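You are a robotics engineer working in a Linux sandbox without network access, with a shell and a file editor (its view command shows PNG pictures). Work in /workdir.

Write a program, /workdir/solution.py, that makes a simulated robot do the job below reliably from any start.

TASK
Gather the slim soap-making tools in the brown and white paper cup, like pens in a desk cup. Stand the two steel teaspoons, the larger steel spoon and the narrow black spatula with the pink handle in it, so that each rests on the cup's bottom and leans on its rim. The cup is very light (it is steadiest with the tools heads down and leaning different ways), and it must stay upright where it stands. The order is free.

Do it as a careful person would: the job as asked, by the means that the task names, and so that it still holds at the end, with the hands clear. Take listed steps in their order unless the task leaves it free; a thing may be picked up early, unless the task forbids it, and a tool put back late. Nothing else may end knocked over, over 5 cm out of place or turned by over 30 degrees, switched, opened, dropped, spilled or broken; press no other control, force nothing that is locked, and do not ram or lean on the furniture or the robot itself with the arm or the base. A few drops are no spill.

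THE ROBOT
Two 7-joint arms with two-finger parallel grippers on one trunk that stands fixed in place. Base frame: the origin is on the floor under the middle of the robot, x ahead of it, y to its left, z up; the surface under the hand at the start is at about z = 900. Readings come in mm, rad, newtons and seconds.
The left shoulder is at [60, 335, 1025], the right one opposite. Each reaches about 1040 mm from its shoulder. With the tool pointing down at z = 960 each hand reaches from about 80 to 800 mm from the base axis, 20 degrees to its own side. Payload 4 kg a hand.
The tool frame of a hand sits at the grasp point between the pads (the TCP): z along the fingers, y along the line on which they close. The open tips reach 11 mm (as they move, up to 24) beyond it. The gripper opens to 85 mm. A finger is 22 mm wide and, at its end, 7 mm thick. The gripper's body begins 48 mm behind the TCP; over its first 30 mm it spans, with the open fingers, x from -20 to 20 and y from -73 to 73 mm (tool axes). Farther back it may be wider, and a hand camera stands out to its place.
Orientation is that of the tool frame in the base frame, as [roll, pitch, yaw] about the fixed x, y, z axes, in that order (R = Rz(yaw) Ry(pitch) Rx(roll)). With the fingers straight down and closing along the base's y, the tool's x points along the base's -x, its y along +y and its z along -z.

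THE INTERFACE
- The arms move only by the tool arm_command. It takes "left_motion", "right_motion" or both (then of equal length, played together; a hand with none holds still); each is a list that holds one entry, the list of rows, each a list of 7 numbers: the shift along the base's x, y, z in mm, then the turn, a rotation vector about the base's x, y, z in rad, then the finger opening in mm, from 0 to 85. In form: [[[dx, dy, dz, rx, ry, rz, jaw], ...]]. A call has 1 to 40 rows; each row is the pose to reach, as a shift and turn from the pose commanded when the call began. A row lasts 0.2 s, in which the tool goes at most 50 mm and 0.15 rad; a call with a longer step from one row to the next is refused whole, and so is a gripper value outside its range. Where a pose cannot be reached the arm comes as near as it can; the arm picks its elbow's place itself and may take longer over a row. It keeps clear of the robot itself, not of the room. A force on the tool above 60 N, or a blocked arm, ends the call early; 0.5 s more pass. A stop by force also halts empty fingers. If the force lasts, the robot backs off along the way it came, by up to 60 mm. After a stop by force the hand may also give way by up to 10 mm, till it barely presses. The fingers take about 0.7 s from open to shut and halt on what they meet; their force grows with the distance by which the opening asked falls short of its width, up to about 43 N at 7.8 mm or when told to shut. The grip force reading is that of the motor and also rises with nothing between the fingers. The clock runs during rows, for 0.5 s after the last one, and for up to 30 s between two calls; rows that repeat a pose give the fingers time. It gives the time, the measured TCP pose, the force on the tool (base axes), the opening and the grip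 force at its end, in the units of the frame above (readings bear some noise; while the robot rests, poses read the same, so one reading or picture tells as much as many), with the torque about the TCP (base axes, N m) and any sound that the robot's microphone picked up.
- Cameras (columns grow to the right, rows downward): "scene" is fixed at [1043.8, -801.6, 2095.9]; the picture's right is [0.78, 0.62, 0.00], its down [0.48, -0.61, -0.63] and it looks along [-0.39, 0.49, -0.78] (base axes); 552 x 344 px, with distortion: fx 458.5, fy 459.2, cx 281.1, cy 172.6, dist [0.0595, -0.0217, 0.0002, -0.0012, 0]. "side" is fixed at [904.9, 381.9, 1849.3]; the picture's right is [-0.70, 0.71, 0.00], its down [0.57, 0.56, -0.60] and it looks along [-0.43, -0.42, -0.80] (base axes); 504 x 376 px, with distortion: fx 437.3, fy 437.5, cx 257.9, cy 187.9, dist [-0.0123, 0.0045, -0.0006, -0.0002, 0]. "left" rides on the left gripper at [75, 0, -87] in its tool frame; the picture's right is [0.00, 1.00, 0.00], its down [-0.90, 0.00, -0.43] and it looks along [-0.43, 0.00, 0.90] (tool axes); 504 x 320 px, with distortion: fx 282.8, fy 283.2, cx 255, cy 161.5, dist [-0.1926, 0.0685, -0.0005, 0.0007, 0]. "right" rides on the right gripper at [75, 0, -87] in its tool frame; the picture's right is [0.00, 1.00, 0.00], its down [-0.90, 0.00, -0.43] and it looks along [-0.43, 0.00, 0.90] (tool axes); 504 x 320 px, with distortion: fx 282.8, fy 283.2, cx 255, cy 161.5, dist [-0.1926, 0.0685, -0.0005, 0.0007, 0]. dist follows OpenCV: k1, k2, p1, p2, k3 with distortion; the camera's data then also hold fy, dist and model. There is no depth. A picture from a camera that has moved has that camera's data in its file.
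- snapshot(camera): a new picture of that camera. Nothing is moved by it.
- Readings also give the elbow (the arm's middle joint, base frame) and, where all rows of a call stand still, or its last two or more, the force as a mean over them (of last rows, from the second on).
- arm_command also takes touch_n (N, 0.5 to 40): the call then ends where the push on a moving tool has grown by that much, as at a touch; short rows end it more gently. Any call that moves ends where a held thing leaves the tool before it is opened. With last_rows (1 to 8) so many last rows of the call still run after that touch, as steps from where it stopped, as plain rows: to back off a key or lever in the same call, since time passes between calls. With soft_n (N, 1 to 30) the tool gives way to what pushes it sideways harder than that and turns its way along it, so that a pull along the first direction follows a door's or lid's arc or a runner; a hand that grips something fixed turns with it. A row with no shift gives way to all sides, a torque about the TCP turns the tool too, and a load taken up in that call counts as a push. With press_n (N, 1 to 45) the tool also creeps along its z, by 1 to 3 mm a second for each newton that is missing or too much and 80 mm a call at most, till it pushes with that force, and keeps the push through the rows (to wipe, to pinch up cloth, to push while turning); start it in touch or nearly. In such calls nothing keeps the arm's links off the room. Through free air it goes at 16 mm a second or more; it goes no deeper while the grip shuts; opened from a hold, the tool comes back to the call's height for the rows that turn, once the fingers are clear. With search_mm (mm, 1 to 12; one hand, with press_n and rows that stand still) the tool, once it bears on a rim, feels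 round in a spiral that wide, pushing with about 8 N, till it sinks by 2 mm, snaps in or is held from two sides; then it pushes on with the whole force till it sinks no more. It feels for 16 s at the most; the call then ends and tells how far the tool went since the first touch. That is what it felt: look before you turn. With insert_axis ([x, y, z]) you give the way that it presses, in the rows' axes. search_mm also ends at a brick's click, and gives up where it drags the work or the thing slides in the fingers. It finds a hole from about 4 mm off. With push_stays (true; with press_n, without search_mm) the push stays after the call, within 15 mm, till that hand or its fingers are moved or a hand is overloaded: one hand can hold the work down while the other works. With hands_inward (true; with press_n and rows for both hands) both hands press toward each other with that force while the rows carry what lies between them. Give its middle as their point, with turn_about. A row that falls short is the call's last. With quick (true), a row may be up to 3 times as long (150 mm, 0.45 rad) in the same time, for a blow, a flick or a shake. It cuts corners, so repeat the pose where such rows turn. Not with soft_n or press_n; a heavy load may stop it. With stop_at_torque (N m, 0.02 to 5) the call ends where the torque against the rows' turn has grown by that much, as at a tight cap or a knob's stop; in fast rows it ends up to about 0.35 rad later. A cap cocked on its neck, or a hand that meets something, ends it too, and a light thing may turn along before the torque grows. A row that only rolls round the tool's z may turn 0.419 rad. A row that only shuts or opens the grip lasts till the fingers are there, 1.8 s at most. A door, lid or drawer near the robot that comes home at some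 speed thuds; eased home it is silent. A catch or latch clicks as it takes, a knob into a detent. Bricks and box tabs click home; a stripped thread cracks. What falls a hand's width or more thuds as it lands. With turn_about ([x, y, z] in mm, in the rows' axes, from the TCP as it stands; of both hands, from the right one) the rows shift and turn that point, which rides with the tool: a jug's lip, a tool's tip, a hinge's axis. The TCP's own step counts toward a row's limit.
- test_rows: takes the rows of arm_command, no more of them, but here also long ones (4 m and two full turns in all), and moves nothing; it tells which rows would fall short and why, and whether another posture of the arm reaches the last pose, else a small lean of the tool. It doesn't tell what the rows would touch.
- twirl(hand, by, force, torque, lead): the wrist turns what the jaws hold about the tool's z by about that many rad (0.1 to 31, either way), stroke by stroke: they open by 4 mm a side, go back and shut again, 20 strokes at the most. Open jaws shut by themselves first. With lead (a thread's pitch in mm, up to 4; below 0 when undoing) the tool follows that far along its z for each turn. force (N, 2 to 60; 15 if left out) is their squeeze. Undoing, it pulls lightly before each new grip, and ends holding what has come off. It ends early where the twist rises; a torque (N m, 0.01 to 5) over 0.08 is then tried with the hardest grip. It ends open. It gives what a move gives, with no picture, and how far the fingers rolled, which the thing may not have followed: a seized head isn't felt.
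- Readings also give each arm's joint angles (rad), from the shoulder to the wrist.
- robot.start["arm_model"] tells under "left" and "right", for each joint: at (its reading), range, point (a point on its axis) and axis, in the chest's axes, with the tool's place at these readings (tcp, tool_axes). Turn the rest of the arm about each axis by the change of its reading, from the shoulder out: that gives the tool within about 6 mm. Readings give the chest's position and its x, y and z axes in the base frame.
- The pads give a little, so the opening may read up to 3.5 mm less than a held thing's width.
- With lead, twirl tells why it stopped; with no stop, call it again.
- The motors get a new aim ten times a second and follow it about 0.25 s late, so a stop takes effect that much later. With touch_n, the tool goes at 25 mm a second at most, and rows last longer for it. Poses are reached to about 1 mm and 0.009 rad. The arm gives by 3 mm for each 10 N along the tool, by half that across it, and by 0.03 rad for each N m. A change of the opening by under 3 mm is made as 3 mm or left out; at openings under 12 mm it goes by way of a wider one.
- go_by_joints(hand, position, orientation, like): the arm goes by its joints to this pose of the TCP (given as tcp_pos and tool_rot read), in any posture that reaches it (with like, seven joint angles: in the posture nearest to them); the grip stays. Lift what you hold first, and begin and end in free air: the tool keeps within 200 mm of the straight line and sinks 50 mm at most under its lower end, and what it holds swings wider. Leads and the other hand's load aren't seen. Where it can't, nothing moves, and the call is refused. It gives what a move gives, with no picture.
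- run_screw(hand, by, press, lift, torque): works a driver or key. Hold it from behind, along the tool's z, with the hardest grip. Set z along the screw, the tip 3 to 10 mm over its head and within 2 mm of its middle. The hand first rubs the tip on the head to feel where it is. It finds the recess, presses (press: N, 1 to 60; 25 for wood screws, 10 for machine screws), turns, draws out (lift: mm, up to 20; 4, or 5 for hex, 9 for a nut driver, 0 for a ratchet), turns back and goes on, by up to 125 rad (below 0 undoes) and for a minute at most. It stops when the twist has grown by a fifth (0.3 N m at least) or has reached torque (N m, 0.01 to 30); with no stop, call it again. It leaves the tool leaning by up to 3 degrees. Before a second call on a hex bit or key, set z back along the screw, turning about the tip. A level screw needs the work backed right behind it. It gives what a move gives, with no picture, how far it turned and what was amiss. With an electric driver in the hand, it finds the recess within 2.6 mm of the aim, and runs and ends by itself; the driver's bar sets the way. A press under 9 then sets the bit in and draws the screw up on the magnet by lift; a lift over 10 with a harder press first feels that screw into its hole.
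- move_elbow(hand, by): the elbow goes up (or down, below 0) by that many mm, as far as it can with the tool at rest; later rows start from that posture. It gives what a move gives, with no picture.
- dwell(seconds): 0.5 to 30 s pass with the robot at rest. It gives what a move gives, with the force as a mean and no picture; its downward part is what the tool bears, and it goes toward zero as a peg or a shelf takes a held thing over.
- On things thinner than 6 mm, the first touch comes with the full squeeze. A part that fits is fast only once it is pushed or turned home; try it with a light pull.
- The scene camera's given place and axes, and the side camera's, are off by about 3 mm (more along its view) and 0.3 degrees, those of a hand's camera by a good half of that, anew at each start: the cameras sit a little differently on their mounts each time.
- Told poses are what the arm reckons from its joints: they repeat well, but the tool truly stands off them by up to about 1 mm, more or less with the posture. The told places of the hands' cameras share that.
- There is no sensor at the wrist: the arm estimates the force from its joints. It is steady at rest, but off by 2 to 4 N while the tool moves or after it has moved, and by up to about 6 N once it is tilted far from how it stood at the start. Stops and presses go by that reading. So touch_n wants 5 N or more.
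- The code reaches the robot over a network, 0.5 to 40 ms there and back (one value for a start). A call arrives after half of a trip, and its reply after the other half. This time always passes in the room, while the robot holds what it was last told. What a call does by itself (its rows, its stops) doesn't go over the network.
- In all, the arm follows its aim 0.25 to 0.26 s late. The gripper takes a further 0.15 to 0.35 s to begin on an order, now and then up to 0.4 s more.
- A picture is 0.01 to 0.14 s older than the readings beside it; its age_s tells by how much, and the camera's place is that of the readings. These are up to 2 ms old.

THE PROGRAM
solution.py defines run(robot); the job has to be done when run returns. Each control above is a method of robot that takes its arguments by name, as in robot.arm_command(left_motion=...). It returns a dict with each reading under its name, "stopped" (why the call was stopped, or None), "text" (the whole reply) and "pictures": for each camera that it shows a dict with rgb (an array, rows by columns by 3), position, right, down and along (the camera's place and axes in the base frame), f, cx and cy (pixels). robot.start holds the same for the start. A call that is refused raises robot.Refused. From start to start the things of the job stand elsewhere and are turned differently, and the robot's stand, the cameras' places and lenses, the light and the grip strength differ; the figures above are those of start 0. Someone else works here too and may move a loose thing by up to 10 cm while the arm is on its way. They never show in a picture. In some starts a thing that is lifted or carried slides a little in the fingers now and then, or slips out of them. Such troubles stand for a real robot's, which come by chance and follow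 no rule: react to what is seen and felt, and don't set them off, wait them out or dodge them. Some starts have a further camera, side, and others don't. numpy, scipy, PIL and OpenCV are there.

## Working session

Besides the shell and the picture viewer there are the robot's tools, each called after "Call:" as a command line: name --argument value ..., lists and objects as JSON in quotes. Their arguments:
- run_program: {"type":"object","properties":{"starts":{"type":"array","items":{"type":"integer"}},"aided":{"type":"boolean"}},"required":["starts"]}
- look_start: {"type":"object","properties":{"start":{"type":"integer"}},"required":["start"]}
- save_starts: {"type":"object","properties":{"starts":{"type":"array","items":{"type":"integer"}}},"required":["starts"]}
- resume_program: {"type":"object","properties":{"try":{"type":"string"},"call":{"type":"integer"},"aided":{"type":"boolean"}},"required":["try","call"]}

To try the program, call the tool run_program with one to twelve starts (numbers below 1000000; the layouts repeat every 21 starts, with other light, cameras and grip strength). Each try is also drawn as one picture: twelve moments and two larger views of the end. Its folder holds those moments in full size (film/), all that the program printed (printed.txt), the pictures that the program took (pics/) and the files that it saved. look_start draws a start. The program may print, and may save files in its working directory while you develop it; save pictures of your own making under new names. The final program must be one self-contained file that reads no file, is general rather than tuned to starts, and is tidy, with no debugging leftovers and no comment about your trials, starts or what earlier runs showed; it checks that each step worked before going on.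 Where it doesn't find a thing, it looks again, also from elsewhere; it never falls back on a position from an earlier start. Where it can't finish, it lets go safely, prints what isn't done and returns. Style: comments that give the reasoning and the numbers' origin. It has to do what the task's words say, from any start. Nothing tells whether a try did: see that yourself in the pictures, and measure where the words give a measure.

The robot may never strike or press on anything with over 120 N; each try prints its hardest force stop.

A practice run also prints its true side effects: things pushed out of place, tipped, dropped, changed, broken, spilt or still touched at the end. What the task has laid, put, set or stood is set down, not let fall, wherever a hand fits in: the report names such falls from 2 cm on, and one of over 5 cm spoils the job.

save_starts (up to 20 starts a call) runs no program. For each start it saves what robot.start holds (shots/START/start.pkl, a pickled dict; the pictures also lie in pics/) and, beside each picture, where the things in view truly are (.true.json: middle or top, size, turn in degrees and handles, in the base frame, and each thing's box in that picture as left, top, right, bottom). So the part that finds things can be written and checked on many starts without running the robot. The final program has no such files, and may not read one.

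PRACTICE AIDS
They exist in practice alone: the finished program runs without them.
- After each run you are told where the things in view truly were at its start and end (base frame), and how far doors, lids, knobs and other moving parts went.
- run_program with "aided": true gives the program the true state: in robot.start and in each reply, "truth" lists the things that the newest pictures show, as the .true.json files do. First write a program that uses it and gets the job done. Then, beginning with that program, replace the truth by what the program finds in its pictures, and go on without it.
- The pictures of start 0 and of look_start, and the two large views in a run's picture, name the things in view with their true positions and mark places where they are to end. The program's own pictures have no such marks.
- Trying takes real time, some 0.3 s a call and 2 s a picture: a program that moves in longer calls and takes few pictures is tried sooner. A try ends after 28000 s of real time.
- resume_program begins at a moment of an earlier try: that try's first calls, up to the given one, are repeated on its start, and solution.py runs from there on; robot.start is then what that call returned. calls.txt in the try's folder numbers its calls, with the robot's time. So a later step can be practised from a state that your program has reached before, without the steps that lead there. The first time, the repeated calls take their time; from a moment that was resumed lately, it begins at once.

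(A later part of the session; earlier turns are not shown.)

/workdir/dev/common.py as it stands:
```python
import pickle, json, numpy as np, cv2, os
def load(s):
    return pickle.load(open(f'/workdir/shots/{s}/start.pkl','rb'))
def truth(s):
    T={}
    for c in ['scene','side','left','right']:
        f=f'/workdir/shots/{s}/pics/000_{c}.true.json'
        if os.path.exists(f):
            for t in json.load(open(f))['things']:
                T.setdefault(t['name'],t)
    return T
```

```bash
cd /workdir/dev; cat ../shots/1/pics/000_scene.true.json; echo;  python3 -c "
from common import *
for s in range(40):
    S=load(s);T=truth(s)
    print(s,list(S['pictures']),S['left_tcp_pos'],S['right_tcp_pos'],S['chest position'])
    if s<23:
      for n,t in T.items(): print('    ',n,{k:v for k,v in t.items() if k not in ('name','box','handles')})
"
```

```text
{"time_s": 0.0, "things": [{"name": "mica spoon", "centre": [517.0, 379.0, 907.0], "size": [140.0, 29.0, 14.0], "yaw": -85.0, "tilt": 0, "foot_top_z": [900.0, 914.0], "handles": [[515.0, 398.0, 907.0]], "box": [362, 206, 413, 227]}, {"name": "used cup", "top": [646.0, 147.0, 905.0], "size": [42.0, 42.0], "yaw": -11.0}, {"name": "teaspoon", "centre": [417.0, 54.0, 907.0], "size": [140.0, 29.0, 14.0], "yaw": 20.0, "tilt": 0, "foot_top_z": [900.0, 914.0], "handles": [[399.0, 47.0, 907.0]], "box": [289, 137, 299, 169]}, {"name": "spoon", "centre": [633.0, -13.0, 909.0], "size": [189.0, 39.0, 18.0], "yaw": 31.0, "tilt": 0, "foot_top_z": [900.0, 918.0], "handles": [[611.0, -27.0, 908.0]], "box": [235, 171, 249, 224]}, {"name": "silicone spatula", "centre": [885.0, -26.0, 904.0], "size": [235.0, 34.0, 8.0], "yaw": -13.0, "tilt": 0, "foot_top_z": [900.0, 908.0], "box": [146, 234, 224, 309]}, {"name": "used paper cup", "centre":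 [646.0, 147.0, 956.0], "size": [90.0, 88.0, 112.0], "yaw": -11.0, "tilt": 0, "foot_top_z": [900.0, 1012.0], "box": [273, 185, 310, 232]}, {"name": "digital scale tare button", "centre": [644.0, 430.0, 919.0], "handles": [[644.0, 430.0, 921.0]], "moves": "slides", "axis": [0.0, 0.0, -1.0], "now": -0.0, "shut_open": [0.0, 2.0], "box": [391, 258, 398, 265]}]}
0 ['scene', 'right', 'left', 'side'] [419.5, 188.7, 1137.2] [435.3, -148.5, 1135.4] [-0.0, -0.1, 1024.8]
     mica spoon {'centre': [499.0, 267.0, 907.0], 'size': [140.0, 29.0, 14.0], 'yaw': 177.0, 'tilt': 0, 'foot_top_z': [900.0, 914.0]}
     teaspoon {'centre': [585.0, 158.0, 907.0], 'size': [140.0, 29.0, 14.0], 'yaw': 9.0, 'tilt': 0, 'foot_top_z': [900.0, 914.0]}
     spoon {'centre': [559.0, -403.0, 909.0], 'size': [189.0, 39.0, 18.0], 'yaw': 58.0, 'tilt': 0, 'foot_top_z': [900.0, 918.0]}
     silicone spatula {'centre': [848.0, -112.0, 904.0], 'size': [235.0, 34.0, 8.0], 'yaw': 54.0, 'tilt': 0, 'foot_top_z': [900.0, 908.0]}
     used paper cup {'centre': [483.0, 6.0, 956.0], 'size': [90.0, 88.0, 112.0], 'yaw': 163.0, 'tilt': 0, 'foot_top_z': [900.0, 1012.0]}
1 ['scene', 'right', 'left', 'side'] [389.8, 243.9, 1157.7] [454.6, -72.4, 1096.3] [-0.1, 0.1, 1024.8]
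     mica spoon {'centre': [517.0, 379.0, 907.0], 'size': [140.0, 29.0, 14.0], 'yaw': -85.0, 'tilt': 0, 'foot_top_z': [900.0, 914.0]}
     used cup {'top': [646.0, 147.0, 905.0], 'size': [42.0, 42.0], 'yaw': -11.0}
     teaspoon {'centre': [417.0, 54.0, 907.0], 'size': [140.0, 29.0, 14.0], 'yaw': 20.0, 'tilt': 0, 'foot_top_z': [900.0, 914.0]}
     spoon {'centre': [633.0, -13.0, 909.0], 'size': [189.0, 39.0, 18.0], 'yaw': 31.0, 'tilt': 0, 'foot_top_z': [900.0, 918.0]}
     silicone spatula {'centre': [885.0, -26.0, 904.0], 'size': [235.0, 34.0, 8.0], 'yaw': -13.0, 'tilt': 0, 'foot_top_z': [900.0, 908.0]}
     used paper cup {'centre': [646.0, 147.0, 956.0], 'size': [90.0, 88.0, 112.0], 'yaw': -11.0, 'tilt': 0, 'foot_top_z': [900.0, 1012.0]}
     digital scale tare button {'centre': [644.0, 430.0, 919.0], 'moves': 'slides', 'axis': [0.0, 0.0, -1.0], 'now': -0.0, 'shut_open': [0.0, 2.0]}
2 ['scene', 'right', 'left', 'side'] [443.4, 122.7, 1096.2] [420.8, -185.2, 1123.7] [-0.1, -0.1, 1025.0]
     mica spoon {'centre': [490.0, 205.0, 907.0], 'size': [140.0, 29.0, 14.0], 'yaw': -55.0, 'tilt': 0, 'foot_top_z': [900.0, 914.0]}
     used cup {'top': [751.0, 51.0, 905.0], 'size': [42.0, 42.0], 'yaw': 125.0}
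     teaspoon {'centre': [538.0, -66.0, 907.0], 'size': [140.0, 29.0, 14.0], 'yaw': 138.0, 'tilt': 0, 'foot_top_z': [900.0, 914.0]}
     spoon {'centre': [516.0, -242.0, 909.0], 'size': [189.0, 39.0, 18.0], 'yaw': 99.0, 'tilt': 0, 'foot_top_z': [900.0, 918.0]}
     silicone spatula {'centre': [683.0, -236.0, 904.0], 'size': [235.0, 34.0, 8.0], 'yaw': 153.0, 'tilt': 0, 'foot_top_z': [900.0, 908.0]}
     used paper cup {'centre': [751.0, 51.0, 956.0], 'size': [90.0, 88.0, 112.0], 'yaw': 125.0, 'tilt': 0, 'foot_top_z': [900.0, 1012.0]}
3 ['scene', 'right', 'left', 'side'] [443.8, 118.4, 1134.1] [412.9, -202.8, 1145.3] [0.0, 0.1, 1024.8]
     mica spoon {'centre': [669.0, -6.0, 907.0], 'size': [140.0, 29.0, 14.0], 'yaw': -7.0, 'tilt': 0, 'foot_top_z': [900.0, 914.0]}
     used cup {'top': [886.0, 0.0, 905.0], 'size': [42.0, 42.0], 'yaw': -123.0}
     teaspoon {'centre': [629.0, 86.0, 907.0], 'size': [140.0, 29.0, 14.0], 'yaw': -16.0, 'tilt': 0, 'foot_top_z': [900.0, 914.0]}
     spoon {'centre': [606.0, -186.0, 909.0], 'size': [189.0, 39.0, 18.0], 'yaw': -173.0, 'tilt': 0, 'foot_top_z': [900.0, 918.0]}
     silicone spatula {'centre': [610.0, -323.0, 904.0], 'size': [235.0, 34.0, 8.0], 'yaw': 149.0, 'tilt': 0, 'foot_top_z': [900.0, 908.0]}
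     used paper cup {'centre': [886.0, 0.0, 956.0], 'size': [90.0, 88.0, 112.0], 'yaw': -123.0, 'tilt': 0, 'foot_top_z': [900.0, 1012.0]}
4 ['scene', 'right', 'left', 'side'] [455.2, 61.5, 1134.8] [320.5, -197.2, 1207.3] [0.0, -0.0, 1024.9]
     mica spoon {'centre': [559.0, 190.0, 907.0], 'size': [140.0, 29.0, 14.0], 'yaw': 153.0, 'tilt': 0, 'foot_top_z': [900.0, 914.0]}
     used cup {'top': [745.0, -60.0, 905.0], 'size': [42.0, 42.0], 'yaw': 106.0}
     teaspoon {'centre': [511.0, -87.0, 907.0], 'size': [140.0, 29.0, 14.0], 'yaw': 89.0, 'tilt': 0, 'foot_top_z': [900.0, 914.0]}
     spoon {'centre': [623.0, -424.0, 909.0], 'size': [189.0, 39.0, 18.0], 'yaw': -124.0, 'tilt': 0, 'foot_top_z': [900.0, 918.0]}
     silicone spatula {'centre': [751.0, -234.0, 904.0], 'size': [235.0, 34.0, 8.0], 'yaw': 16.0, 'tilt': 0, 'foot_top_z': [900.0, 908.0]}
     used paper cup {'centre': [745.0, -60.0, 956.0], 'size': [90.0, 88.0, 112.0], 'yaw': 106.0, 'tilt': 0, 'foot_top_z': [900.0, 1012.0]}
5 ['scene', 'right', 'left', 'side'] [363.3, 97.5, 1190.3] [388.7, -246.0, 1173.6] [0.2, -0.0, 1024.8]
     mica spoon {'centre': [519.0, 142.0, 907.0], 'size': [140.0, 29.0, 14.0], 'yaw': -33.0, 'tilt': 0, 'foot_top_z': [900.0, 914.0]}
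     teaspoon {'centre': [558.0, 23.0, 907.0], 'size': [140.0, 29.0, 14.0], 'yaw': -162.0, 'tilt': 0, 'foot_top_z': [900.0, 914.0]}
     spoon {'centre': [544.0, -281.0, 909.0], 'size': [189.0, 39.0, 18.0], 'yaw': 179.0, 'tilt': 0, 'foot_top_z': [900.0, 918.0]}
     silicone spatula {'centre': [813.0, -139.0, 904.0], 'size': [235.0, 34.0, 8.0], 'yaw': 30.0, 'tilt': 0, 'foot_top_z': [900.0, 908.0]}
     used paper cup {'centre': [597.0, -102.0, 956.0], 'size': [90.0, 88.0, 112.0], 'yaw': 135.0, 'tilt': 0, 'foot_top_z': [900.0, 1012.0]}
6 ['scene', 'right', 'left', 'side'] [402.4, 222.9, 1168.4] [444.4, -119.3, 1096.0] [-0.0, 0.0, 1024.7]
     mica spoon {'centre': [742.0, 211.0, 907.0], 'size': [140.0, 29.0, 14.0], 'yaw': -2.0, 'tilt': 0, 'foot_top_z': [900.0, 914.0]}
     used cup {'top': [619.0, 70.0, 905.0], 'size': [42.0, 42.0], 'yaw': 85.0}
     teaspoon {'centre': [553.0, 265.0, 907.0], 'size': [140.0, 29.0, 14.0], 'yaw': 69.0, 'tilt': 0, 'foot_top_z': [900.0, 914.0]}
     spoon {'centre': [431.0, 50.0, 909.0], 'size': [189.0, 39.0, 18.0], 'yaw': -135.0, 'tilt': 0, 'foot_top_z': [900.0, 918.0]}
     silicone spatula {'centre': [706.0, -147.0, 904.0], 'size': [235.0, 34.0, 8.0], 'yaw': 174.0, 'tilt': 0, 'foot_top_z': [900.0, 908.0]}
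     used paper cup {'centre': [619.0, 70.0, 956.0], 'size': [90.0, 88.0, 112.0], 'yaw': 85.0, 'tilt': 0, 'foot_top_z': [900.0, 1012.0]}
7 ['scene', 'right', 'left', 'side'] [355.9, 122.1, 1173.9] [395.1, -235.6, 1154.7] [0.0, -0.0, 1024.8]
     mica spoon {'centre': [387.0, 193.0, 907.0], 'size': [140.0, 29.0, 14.0], 'yaw': -160.0, 'tilt': 0, 'foot_top_z': [900.0, 914.0]}
     used cup {'top': [750.0, -26.0, 905.0], 'size': [42.0, 42.0], 'yaw': 177.0}
     teaspoon {'centre': [641.0, 115.0, 907.0], 'size': [140.0, 29.0, 14.0], 'yaw': -51.0, 'tilt': 0, 'foot_top_z': [900.0, 914.0]}
     spoon {'centre': [522.0, -41.0, 909.0], 'size': [189.0, 39.0, 18.0], 'yaw': 40.0, 'tilt': 0, 'foot_top_z': [900.0, 918.0]}
     silicone spatula {'centre': [414.0, -420.0, 904.0], 'size': [235.0, 34.0, 8.0], 'yaw': -128.0, 'tilt': 0, 'foot_top_z': [900.0, 908.0]}
     used paper cup {'centre': [750.0, -26.0, 956.0], 'size': [90.0, 88.0, 112.0], 'yaw': 177.0, 'tilt': 0, 'foot_top_z': [900.0, 1012.0]}
8 ['scene', 'right', 'left', 'side'] [323.3, 192.0, 1197.9] [370.2, -67.2, 1160.6] [-0.1, -0.1, 1025.0]
     mica spoon {'centre': [541.0, 135.0, 907.0], 'size': [140.0, 29.0, 14.0], 'yaw': 69.0, 'tilt': 0, 'foot_top_z': [900.0, 914.0]}
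     used cup {'top': [675.0, 99.0, 905.0], 'size': [42.0, 42.0], 'yaw': -40.0}
     teaspoon {'centre': [476.0, 309.0, 907.0], 'size': [140.0, 29.0, 14.0], 'yaw': -31.0, 'tilt': 0, 'foot_top_z': [900.0, 914.0]}
     spoon {'centre': [549.0, -51.0, 909.0], 'size': [189.0, 39.0, 18.0], 'yaw': 85.0, 'tilt': 0, 'foot_top_z': [900.0, 918.0]}
     silicone spatula {'centre': [891.0, -44.0, 904.0], 'size': [235.0, 34.0, 8.0], 'yaw': -6.0, 'tilt': 0, 'foot_top_z': [900.0, 908.0]}
     used paper cup {'centre': [675.0, 99.0, 956.0], 'size': [90.0, 88.0, 112.0], 'yaw': -40.0, 'tilt': 0, 'foot_top_z': [900.0, 1012.0]}
9 ['scene', 'right', 'left', 'side'] [328.9, 181.8, 1225.1] [434.9, -148.3, 1096.7] [-0.1, 0.0, 1024.8]
     mica spoon {'centre': [629.0, 338.0, 907.0], 'size': [140.0, 29.0, 14.0], 'yaw': 109.0, 'tilt': 0, 'foot_top_z': [900.0, 914.0]}
     used cup {'top': [783.0, 165.0, 905.0], 'size': [42.0, 42.0], 'yaw': -65.0}
     teaspoon {'centre': [410.0, 134.0, 907.0], 'size': [140.0, 29.0, 14.0], 'yaw': -79.0, 'tilt': 0, 'foot_top_z': [900.0, 914.0]}
     spoon {'centre': [730.0, -41.0, 909.0], 'size': [189.0, 39.0, 18.0], 'yaw': 177.0, 'tilt': 0, 'foot_top_z': [900.0, 918.0]}
     silicone spatula {'centre': [583.0, -346.0, 904.0], 'size': [235.0, 34.0, 8.0], 'yaw': -96.0, 'tilt': 0, 'foot_top_z': [900.0, 908.0]}
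     used paper cup {'centre': [783.0, 165.0, 956.0], 'size': [90.0, 88.0, 112.0], 'yaw': -65.0, 'tilt': 0, 'foot_top_z': [900.0, 1012.0]}
10 ['scene', 'right', 'left', 'side'] [354.3, 126.4, 1173.1] [323.8, -190.1, 1191.0] [-0.0, 0.1, 1024.7]
     mica spoon {'centre': [452.0, 221.0, 907.0], 'size': [140.0, 29.0, 14.0], 'yaw': 148.0, 'tilt': 0, 'foot_top_z': [900.0, 914.0]}
     used cup {'top': [540.0, -69.0, 905.0], 'size': [42.0, 42.0], 'yaw': 81.0}
     teaspoon {'centre': [430.0, 42.0, 907.0], 'size': [140.0, 29.0, 14.0], 'yaw': 102.0, 'tilt': 0, 'foot_top_z': [900.0, 914.0]}
     spoon {'centre': [445.0, -357.0, 909.0], 'size': [189.0, 39.0, 18.0], 'yaw': 148.0, 'tilt': 0, 'foot_top_z': [900.0, 918.0]}
     silicone spatula {'centre': [616.0, -171.0, 904.0], 'size': [235.0, 34.0, 8.0], 'yaw': -170.0, 'tilt': 0, 'foot_top_z': [900.0, 908.0]}
     used paper cup {'centre': [540.0, -69.0, 956.0], 'size': [90.0, 88.0, 112.0], 'yaw': 81.0, 'tilt': 0, 'foot_top_z': [900.0, 1012.0]}
11 ['scene', 'right', 'left', 'side'] [337.9, 542.8, 1178.4] [342.9, -153.5, 1190.5] [-0.0, -0.0, 1024.7]
     mica spoon {'centre': [566.0, 249.0, 907.0], 'size': [140.0, 29.0, 14.0], 'yaw': -144.0, 'tilt': 0, 'foot_top_z': [900.0, 914.0]}
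     used cup {'top': [607.0, 8.0, 905.0], 'size': [42.0, 42.0], 'yaw': -63.0}
     teaspoon {'centre': [431.0, 17.0, 907.0], 'size': [140.0, 29.0, 14.0], 'yaw': 176.0, 'tilt': 0, 'foot_top_z': [900.0, 914.0]}
     spoon {'centre': [530.0, -379.0, 909.0], 'size': [189.0, 39.0, 18.0], 'yaw': -165.0, 'tilt': 0, 'foot_top_z': [900.0, 918.0]}
     silicone spatula {'centre': [719.0, -184.0, 904.0], 'size': [235.0, 34.0, 8.0], 'yaw': -64.0, 'tilt': 0, 'foot_top_z': [900.0, 908.0]}
     used paper cup {'centre': [607.0, 8.0, 956.0], 'size': [90.0, 88.0, 112.0], 'yaw': -63.0, 'tilt': 0, 'foot_top_z': [900.0, 1012.0]}
12 ['scene', 'right', 'left', 'side'] [359.2, 111.3, 1170.2] [413.3, -202.1, 1149.1] [-0.1, 0.0, 1024.9]
     mica spoon {'centre': [484.0, 132.0, 907.0], 'size': [140.0, 29.0, 14.0], 'yaw': 4.0, 'tilt': 0, 'foot_top_z': [900.0, 914.0]}
     used cup {'top': [747.0, 111.0, 905.0], 'size': [42.0, 42.0], 'yaw': -49.0}
     teaspoon {'centre': [502.0, -8.0, 907.0], 'size': [140.0, 29.0, 14.0], 'yaw': -62.0, 'tilt': 0, 'foot_top_z': [900.0, 914.0]}
     spoon {'centre': [502.0, -327.0, 909.0], 'size': [189.0, 39.0, 18.0], 'yaw': 139.0, 'tilt': 0, 'foot_top_z': [900.0, 918.0]}
     silicone spatula {'centre': [657.0, -177.0, 904.0], 'size': [235.0, 34.0, 8.0], 'yaw': -7.0, 'tilt': 0, 'foot_top_z': [900.0, 908.0]}
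     used paper cup {'centre': [747.0, 111.0, 956.0], 'size': [90.0, 88.0, 112.0], 'yaw': -49.0, 'tilt': 0, 'foot_top_z': [900.0, 1012.0]}
13 ['scene', 'right', 'left', 'side'] [339.1, 163.1, 1182.4] [353.3, -128.3, 1156.6] [-0.1, 0.1, 1024.8]
     mica spoon {'centre': [416.0, 86.0, 907.0], 'size': [140.0, 29.0, 14.0], 'yaw': -110.0, 'tilt': 0, 'foot_top_z': [900.0, 914.0]}
     used cup {'top': [733.0, 170.0, 905.0], 'size': [42.0, 42.0], 'yaw': 99.0}
     teaspoon {'centre': [479.0, 289.0, 907.0], 'size': [140.0, 29.0, 14.0], 'yaw': 138.0, 'tilt': 0, 'foot_top_z': [900.0, 914.0]}
     spoon {'centre': [679.0, -177.0, 909.0], 'size': [189.0, 39.0, 18.0], 'yaw': -168.0, 'tilt': 0, 'foot_top_z': [900.0, 918.0]}
     silicone spatula {'centre': [442.0, -369.0, 904.0], 'size': [235.0, 34.0, 8.0], 'yaw': -130.0, 'tilt': 0, 'foot_top_z': [900.0, 908.0]}
     used paper cup {'centre': [733.0, 170.0, 956.0], 'size': [90.0, 88.0, 112.0], 'yaw': 99.0, 'tilt': 0, 'foot_top_z': [900.0, 1012.0]}
14 ['scene', 'right', 'left', 'side'] [341.5, 157.7, 1176.3] [365.6, -87.7, 1190.1] [0.1, -0.0, 1024.6]
     mica spoon {'centre': [509.0, 224.0, 907.0], 'size': [140.0, 29.0, 14.0], 'yaw': 83.0, 'tilt': 0, 'foot_top_z': [900.0, 914.0]}
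     used cup {'top': [791.0, 127.0, 905.0], 'size': [42.0, 42.0], 'yaw': -161.0}
     teaspoon {'centre': [399.0, 178.0, 907.0], 'size': [140.0, 29.0, 14.0], 'yaw': 107.0, 'tilt': 0, 'foot_top_z': [900.0, 914.0]}
     spoon {'centre': [389.0, -125.0, 909.0], 'size': [189.0, 39.0, 18.0], 'yaw': -96.0, 'tilt': 0, 'foot_top_z': [900.0, 918.0]}
     silicone spatula {'centre': [655.0, -173.0, 904.0], 'size': [235.0, 34.0, 8.0], 'yaw': -136.0, 'tilt': 0, 'foot_top_z': [900.0, 908.0]}
     used paper cup {'centre': [791.0, 127.0, 956.0], 'size': [90.0, 88.0, 112.0], 'yaw': -161.0, 'tilt': 0, 'foot_top_z': [900.0, 1012.0]}
15 ['scene', 'right', 'left', 'side'] [464.7, 579.4, 1131.2] [326.7, -185.2, 1210.9] [0.1, 0.0, 1024.8]
     mica spoon {'centre': [663.0, 96.0, 907.0], 'size': [140.0, 29.0, 14.0], 'yaw': 115.0, 'tilt': 0, 'foot_top_z': [900.0, 914.0]}
     used cup {'top': [869.0, -118.0, 905.0], 'size': [42.0, 42.0], 'yaw': -112.0}
     teaspoon {'centre': [409.0, 124.0, 907.0], 'size': [140.0, 29.0, 14.0], 'yaw': -159.0, 'tilt': 0, 'foot_top_z': [900.0, 914.0]}
     spoon {'centre': [434.0, -398.0, 909.0], 'size': [189.0, 39.0, 18.0], 'yaw': 120.0, 'tilt': 0, 'foot_top_z': [900.0, 918.0]}
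     silicone spatula {'centre': [568.0, -345.0, 904.0], 'size': [235.0, 34.0, 8.0], 'yaw': -101.0, 'tilt': 0, 'foot_top_z': [900.0, 908.0]}
     used paper cup {'centre': [869.0, -118.0, 956.0], 'size': [90.0, 88.0, 112.0], 'yaw': -112.0, 'tilt': 0, 'foot_top_z': [900.0, 1012.0]}
     digital scale tare button {'centre': [644.0, 380.0, 919.0], 'moves': 'slides', 'axis': [0.0, 0.0, -1.0], 'now': -0.0, 'shut_open': [0.0, 2.0]}
     digital scale {'centre': [730.0, 435.0, 909.0], 'size': [170.0, 220.0, 18.0], 'yaw': -90.0, 'tilt': 0, 'foot_top_z': [900.0, 918.0]}
16 ['scene', 'right', 'left', 'side'] [407.6, 213.9, 1127.5] [417.9, -190.2, 1143.9] [-0.1, -0.0, 1025.0]
     mica spoon {'centre': [578.0, 242.0, 907.0], 'size': [140.0, 29.0, 14.0], 'yaw': 149.0, 'tilt': 0, 'foot_top_z': [900.0, 914.0]}
     used cup {'top': [867.0, 15.0, 905.0], 'size': [42.0, 42.0], 'yaw': 107.0}
     teaspoon {'centre': [427.0, 202.0, 907.0], 'size': [140.0, 29.0, 14.0], 'yaw': -32.0, 'tilt': 0, 'foot_top_z': [900.0, 914.0]}
     spoon {'centre': [649.0, -260.0, 909.0], 'size': [189.0, 39.0, 18.0], 'yaw': -7.0, 'tilt': 0, 'foot_top_z': [900.0, 918.0]}
     silicone spatula {'centre': [723.0, -115.0, 904.0], 'size': [235.0, 34.0, 8.0], 'yaw': -1.0, 'tilt': 0, 'foot_top_z': [900.0, 908.0]}
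     used paper cup {'centre': [867.0, 15.0, 956.0], 'size': [90.0, 88.0, 112.0], 'yaw': 107.0, 'tilt': 0, 'foot_top_z': [900.0, 1012.0]}
     digital scale tare button {'centre': [694.0, 430.0, 919.0], 'moves': 'slides', 'axis': [0.0, 0.0, -1.0], 'now': -0.0, 'shut_open': [0.0, 2.0]}
17 ['scene', 'right', 'left', 'side'] [362.0, 101.7, 1170.0] [337.4, -166.1, 1212.0] [-0.1, 0.0, 1024.8]
     mica spoon {'centre': [455.0, 182.0, 907.0], 'size': [140.0, 29.0, 14.0], 'yaw': 150.0, 'tilt': 0, 'foot_top_z': [900.0, 914.0]}
     used cup {'top': [768.0, -51.0, 905.0], 'size': [42.0, 42.0], 'yaw': -85.0}
     teaspoon {'centre': [606.0, 84.0, 907.0], 'size': [140.0, 29.0, 14.0], 'yaw': 138.0, 'tilt': 0, 'foot_top_z': [900.0, 914.0]}
     spoon {'centre': [477.0, -377.0, 909.0], 'size': [189.0, 39.0, 18.0], 'yaw': 178.0, 'tilt': 0, 'foot_top_z': [900.0, 918.0]}
     silicone spatula {'centre': [757.0, -210.0, 904.0], 'size': [235.0, 34.0, 8.0], 'yaw': 0.0, 'tilt': 0, 'foot_top_z': [900.0, 908.0]}
     used paper cup {'centre': [768.0, -51.0, 956.0], 'size': [90.0, 88.0, 112.0], 'yaw': -85.0, 'tilt': 0, 'foot_top_z': [900.0, 1012.0]}
18 ['scene', 'right', 'left', 'side'] [368.1, 495.8, 1148.3] [334.4, -316.3, 1187.7] [-0.2, -0.1, 1024.9]
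     mica spoon {'centre': [592.0, 185.0, 907.0], 'size': [140.0, 29.0, 14.0], 'yaw': 33.0, 'tilt': 0, 'foot_top_z': [900.0, 914.0]}
     used cup {'top': [678.0, -232.0, 905.0], 'size': [42.0, 42.0], 'yaw': -138.0}
     teaspoon {'centre': [554.0, 68.0, 907.0], 'size': [140.0, 29.0, 14.0], 'yaw': 15.0, 'tilt': 0, 'foot_top_z': [900.0, 914.0]}
     spoon {'centre': [487.0, -292.0, 909.0], 'size': [189.0, 39.0, 18.0], 'yaw': -126.0, 'tilt': 0, 'foot_top_z': [900.0, 918.0]}
     silicone spatula {'centre': [598.0, -522.0, 904.0], 'size': [235.0, 34.0, 8.0], 'yaw': -91.0, 'tilt': 0, 'foot_top_z': [900.0, 908.0]}
     used paper cup {'centre': [678.0, -232.0, 956.0], 'size': [90.0, 88.0, 112.0], 'yaw': -138.0, 'tilt': 0, 'foot_top_z': [900.0, 1012.0]}
     digital scale tare button {'centre': [694.0, 380.0, 919.0], 'moves': 'slides', 'axis': [0.0, 0.0, -1.0], 'now': -0.0, 'shut_open': [0.0, 2.0]}
19 ['scene', 'right', 'left', 'side'] [339.0, 163.2, 1170.9] [436.5, -145.3, 1096.1] [-0.2, -0.1, 1024.8]
     mica spoon {'centre': [683.0, 173.0, 907.0], 'size': [140.0, 29.0, 14.0], 'yaw': 173.0, 'tilt': 0, 'foot_top_z': [900.0, 914.0]}
     used cup {'top': [882.0, -30.0, 905.0], 'size': [42.0, 42.0], 'yaw': -167.0}
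     teaspoon {'centre': [459.0, 246.0, 907.0], 'size': [140.0, 29.0, 14.0], 'yaw': 175.0, 'tilt': 0, 'foot_top_z': [900.0, 914.0]}
     spoon {'centre': [590.0, -200.0, 909.0], 'size': [189.0, 39.0, 18.0], 'yaw': -138.0, 'tilt': 0, 'foot_top_z': [900.0, 918.0]}
     silicone spatula {'centre': [518.0, -35.0, 904.0], 'size': [235.0, 34.0, 8.0], 'yaw': 171.0, 'tilt': 0, 'foot_top_z': [900.0, 908.0]}
     used paper cup {'centre': [882.0, -30.0, 956.0], 'size': [90.0, 88.0, 112.0], 'yaw': -167.0, 'tilt': 0, 'foot_top_z': [900.0, 1012.0]}
20 ['scene', 'right', 'left', 'side'] [338.3, 163.7, 1200.3] [360.1, -108.2, 1182.8] [-0.0, -0.0, 1024.8]
     mica spoon {'centre': [504.0, 433.0, 907.0], 'size': [140.0, 29.0, 14.0], 'yaw': -170.0, 'tilt': 0, 'foot_top_z': [900.0, 914.0]}
     used cup {'top': [614.0, -17.0, 905.0], 'size': [42.0, 42.0], 'yaw': -1.0}
     teaspoon {'centre': [525.0, 311.0, 907.0], 'size': [140.0, 29.0, 14.0], 'yaw': -152.0, 'tilt': 0, 'foot_top_z': [900.0, 914.0]}
     spoon {'centre': [397.0, -76.0, 909.0], 'size': [189.0, 39.0, 18.0], 'yaw': 124.0, 'tilt': 0, 'foot_top_z': [900.0, 918.0]}
     silicone spatula {'centre': [480.0, -316.0, 904.0], 'size': [235.0, 34.0, 8.0], 'yaw': -129.0, 'tilt': 0, 'foot_top_z': [900.0, 908.0]}
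     used paper cup {'centre': [614.0, -17.0, 956.0], 'size': [90.0, 88.0, 112.0], 'yaw': -1.0, 'tilt': 0, 'foot_top_z': [900.0, 1012.0]}
21 ['scene', 'right', 'left', 'side'] [431.3, 159.1, 1146.7] [407.2, -212.3, 1095.6] [-0.1, -0.0, 1024.7]
     mica spoon {'centre': [499.0, 267.0, 907.0], 'size': [140.0, 29.0, 14.0], 'yaw': 177.0, 'tilt': 0, 'foot_top_z': [900.0, 914.0]}
     used cup {'top': [483.0, 6.0, 905.0], 'size': [42.0, 42.0], 'yaw': 163.0}
     teaspoon {'centre': [585.0, 158.0, 907.0], 'size': [140.0, 29.0, 14.0], 'yaw': 9.0, 'tilt': 0, 'foot_top_z': [900.0, 914.0]}
     spoon {'centre': [559.0, -403.0, 909.0], 'size': [189.0, 39.0, 18.0], 'yaw': 58.0, 'tilt': 0, 'foot_top_z': [900.0, 918.0]}
     silicone spatula {'centre': [848.0, -112.0, 904.0], 'size': [235.0, 34.0, 8.0], 'yaw': 54.0, 'tilt': 0, 'foot_top_z': [900.0, 908.0]}
     used paper cup {'centre': [483.0, 6.0, 956.0], 'size': [90.0, 88.0, 112.0], 'yaw': 163.0, 'tilt': 0, 'foot_top_z': [900.0, 1012.0]}
     digital scale tare button {'centre': [694.0, 380.0, 919.0], 'moves': 'slides', 'axis': [0.0, 0.0, -1.0], 'now': -0.0, 'shut_open': [0.0, 2.0]}
22 ['scene', 'right', 'left', 'side'] [370.8, 271.7, 1198.0] [364.0, -94.4, 1138.8] [-0.0, 0.1, 1025.0]
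     mica spoon {'centre': [517.0, 379.0, 907.0], 'size': [140.0, 29.0, 14.0], 'yaw': -85.0, 'tilt': 0, 'foot_top_z': [900.0, 914.0]}
     used cup {'top': [646.0, 147.0, 905.0], 'size': [42.0, 42.0], 'yaw': -11.0}
     teaspoon {'centre': [417.0, 54.0, 907.0], 'size': [140.0, 29.0, 14.0], 'yaw': 20.0, 'tilt': 0, 'foot_top_z': [900.0, 914.0]}
     spoon {'centre': [633.0, -13.0, 909.0], 'size': [189.0, 39.0, 18.0], 'yaw': 31.0, 'tilt': 0, 'foot_top_z': [900.0, 918.0]}
     silicone spatula {'centre': [885.0, -26.0, 904.0], 'size': [235.0, 34.0, 8.0], 'yaw': -13.0, 'tilt': 0, 'foot_top_z': [900.0, 908.0]}
     used paper cup {'centre': [646.0, 147.0, 956.0], 'size': [90.0, 88.0, 112.0], 'yaw': -11.0, 'tilt': 0, 'foot_top_z': [900.0, 1012.0]}
     digital scale tare button {'centre': [644.0, 430.0, 919.0], 'moves': 'slides', 'axis': [0.0, 0.0, -1.0], 'now': -0.0, 'shut_open': [0.0, 2.0]}
23 ['scene', 'right', 'left', 'side'] [439.9, 134.4, 1096.0] [396.2, -233.9, 1158.1] [0.0, -0.2, 1024.9]
24 ['scene', 'right', 'left', 'side'] [436.1, 145.1, 1123.4] [397.7, -230.2, 1143.8] [0.1, -0.0, 1024.9]
25 ['scene', 'right', 'left', 'side'] [539.7, 62.0, 1133.2] [371.8, -271.4, 1138.9] [0.1, 0.1, 1024.7]
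26 ['scene', 'right', 'left', 'side'] [359.8, 110.7, 1197.1] [390.8, -242.4, 1135.7] [0.0, 0.0, 1024.7]
27 ['scene', 'right', 'left', 'side'] [391.8, 241.0, 1165.5] [444.7, -116.2, 1095.9] [-0.0, 0.2, 1024.8]
28 ['scene', 'right', 'left', 'side'] [351.5, 133.9, 1175.9] [403.8, -220.3, 1137.9] [-0.0, -0.2, 1024.9]
29 ['scene', 'right', 'left', 'side'] [409.7, 208.3, 1155.8] [435.5, -149.5, 1096.2] [0.1, 0.1, 1024.8]
30 ['scene', 'right', 'left', 'side'] [294.2, 591.3, 1180.0] [426.0, -173.3, 1136.6] [-0.1, 0.1, 1024.9]
31 ['scene', 'right', 'left', 'side'] [438.8, 136.6, 1125.9] [420.2, -185.4, 1143.1] [0.2, -0.0, 1024.8]
32 ['scene', 'right', 'left', 'side'] [338.9, 541.5, 1146.1] [325.5, -189.0, 1215.9] [-0.1, 0.1, 1024.8]
33 ['scene', 'right', 'left', 'side'] [361.7, 103.5, 1176.6] [404.5, -219.2, 1135.6] [0.0, -0.1, 1024.6]
34 ['scene', 'right', 'left', 'side'] [351.7, 133.3, 1152.4] [435.2, -148.2, 1096.0] [0.0, -0.0, 1024.7]
35 ['scene', 'right', 'left', 'side'] [386.0, 249.5, 1181.0] [350.8, -135.8, 1171.1] [-0.0, 0.0, 1024.8]
36 ['scene', 'right', 'left', 'side'] [540.8, 54.7, 1134.5] [427.5, -335.6, 1117.1] [-0.0, -0.2, 1024.7]
37 ['scene', 'right', 'left', 'side'] [433.6, 153.0, 1136.2] [349.0, -140.4, 1158.7] [-0.1, -0.1, 1024.9]
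38 ['scene', 'right', 'left', 'side'] [362.0, 101.5, 1141.1] [341.4, -157.3, 1201.1] [0.0, 0.1, 1024.8]
39 ['scene', 'right', 'left', 'side'] [367.4, 496.1, 1150.5] [317.1, -202.7, 1214.9] [0.0, 0.1, 1024.8]
```

View /workdir/dev/scenes0.png

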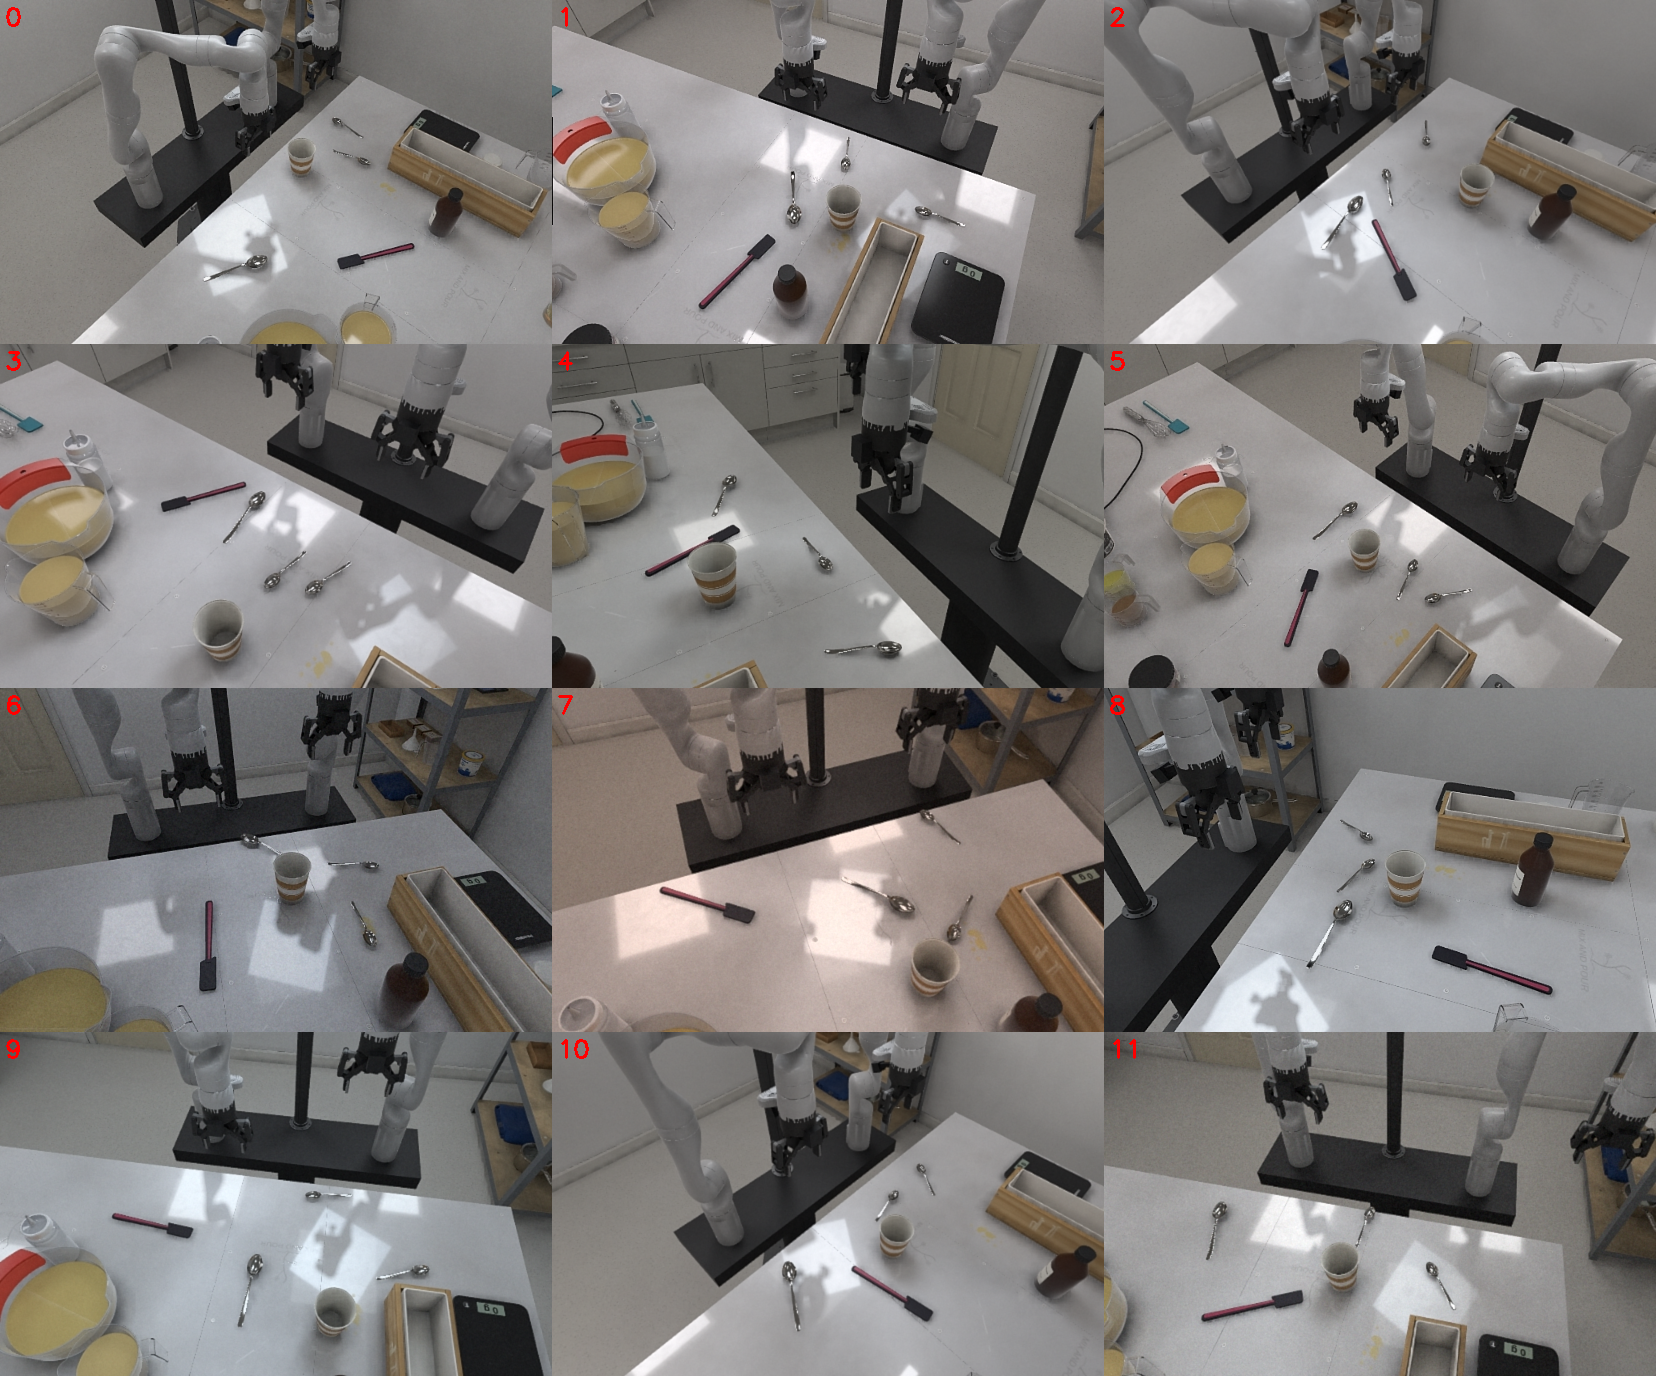

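View /workdir/dev/scenes1.png

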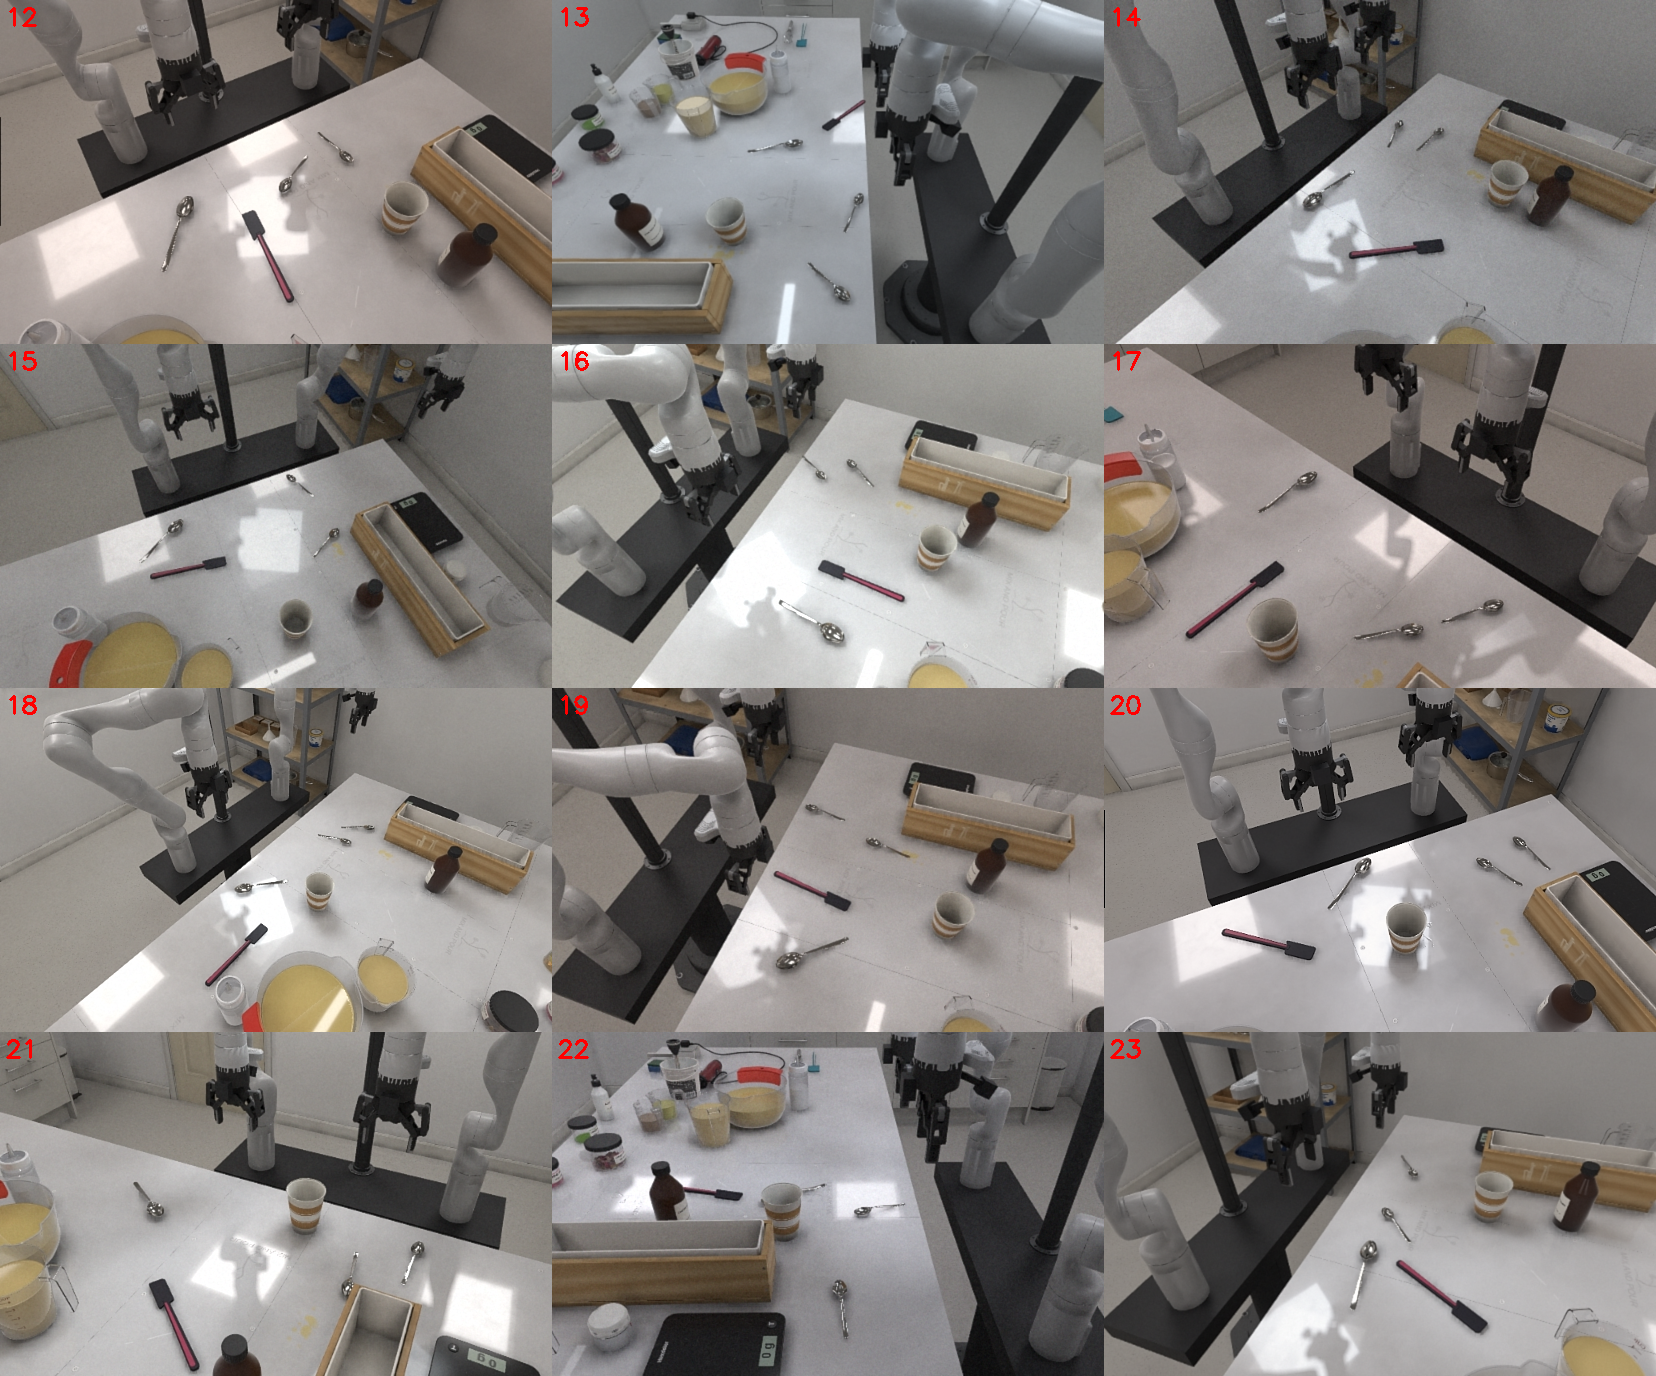

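```bash
cd /workdir; cat > solution.py <<'E'
import numpy as np, time, pickle
from scipy.spatial.transform import Rotation as Rot
def R_of(r): return Rot.from_euler('xyz', r).as_matrix()
def look(pos, target, up=(0,0,1)):
    al=np.array(target,float)-pos; al/=np.linalg.norm(al)
    ri=np.cross(al,up); ri/=np.linalg.norm(ri); dn=np.cross(al,ri)
    C=np.array([[0,1,0],[-.902,0,-.431],[-.431,0,.902]])
    R=np.array([ri,dn,al]).T@C
    return np.array(pos)-R@[75,0,-87],R
def run(robot):
    print([a for a in dir(robot) if not a.startswith('_')])
    st=robot.start
    print(st.get('truth'))
    t=time.time()
    r=robot.arm_command(left_motion=[[[0,0,20,0,0,0,85],[0,0,40,0,0,0,85]]])
    print(time.time()-t, list(r.keys()), list(r['pictures'].keys())); print(r['text'])
    r2=robot.test_rows(left_motion=[[[0,0,20,0,0,0,85],[300,0,40,0,0,0,85],[700,0,40,0,0,0,85]]])
    print(r2)
    r2=robot.test_rows(left_motion=[[[0,0,20,0,0,0,85],[0,0,40,0,0,1.5,85]]])
    print(r2['text'])
    r2=robot.test_rows(left_motion=[[[0,0,20,0,0,0,85],[0,0,40,0,0,-1.5,85]]])
    print(r2['text'])
    t=time.time(); r=robot.snapshot(camera='left'); print(time.time()-t, list(r.keys()), r['text'])
    def go(h,p,R,like=None):
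        t=time.time()
        try:
            r=robot.go_by_joints(hand=h,position=list(map(float,p)),orientation=list(map(float,Rot.from_matrix(R).as_euler('xyz'))))
            print(time.time()-t,r['text'])
        except robot.Refused as e: print('refused',e)
    # right camera looks at the left hand from several sides
    L=np.array(r['left_tcp_pos']) if 'left_tcp_pos' in r else np.array([419.5,188.7,1177])
    go('right',*look(np.array([430,-130,1260.]),L+[0,0,90]))
    robot.snapshot(camera='right')
    go('left',L,R_of([np.pi,0,np.pi/2]))
    robot.snapshot(camera='right')
    robot.arm_command(left_motion=[[[0,0,0,0,0,0,10]]*5])
    robot.snapshot(camera='right')
    robot.snapshot(camera='left')
    go('left',L,R_of([np.pi,0,-np.pi/2]))
    robot.snapshot(camera='right')
E
```

```text
(no output)
```

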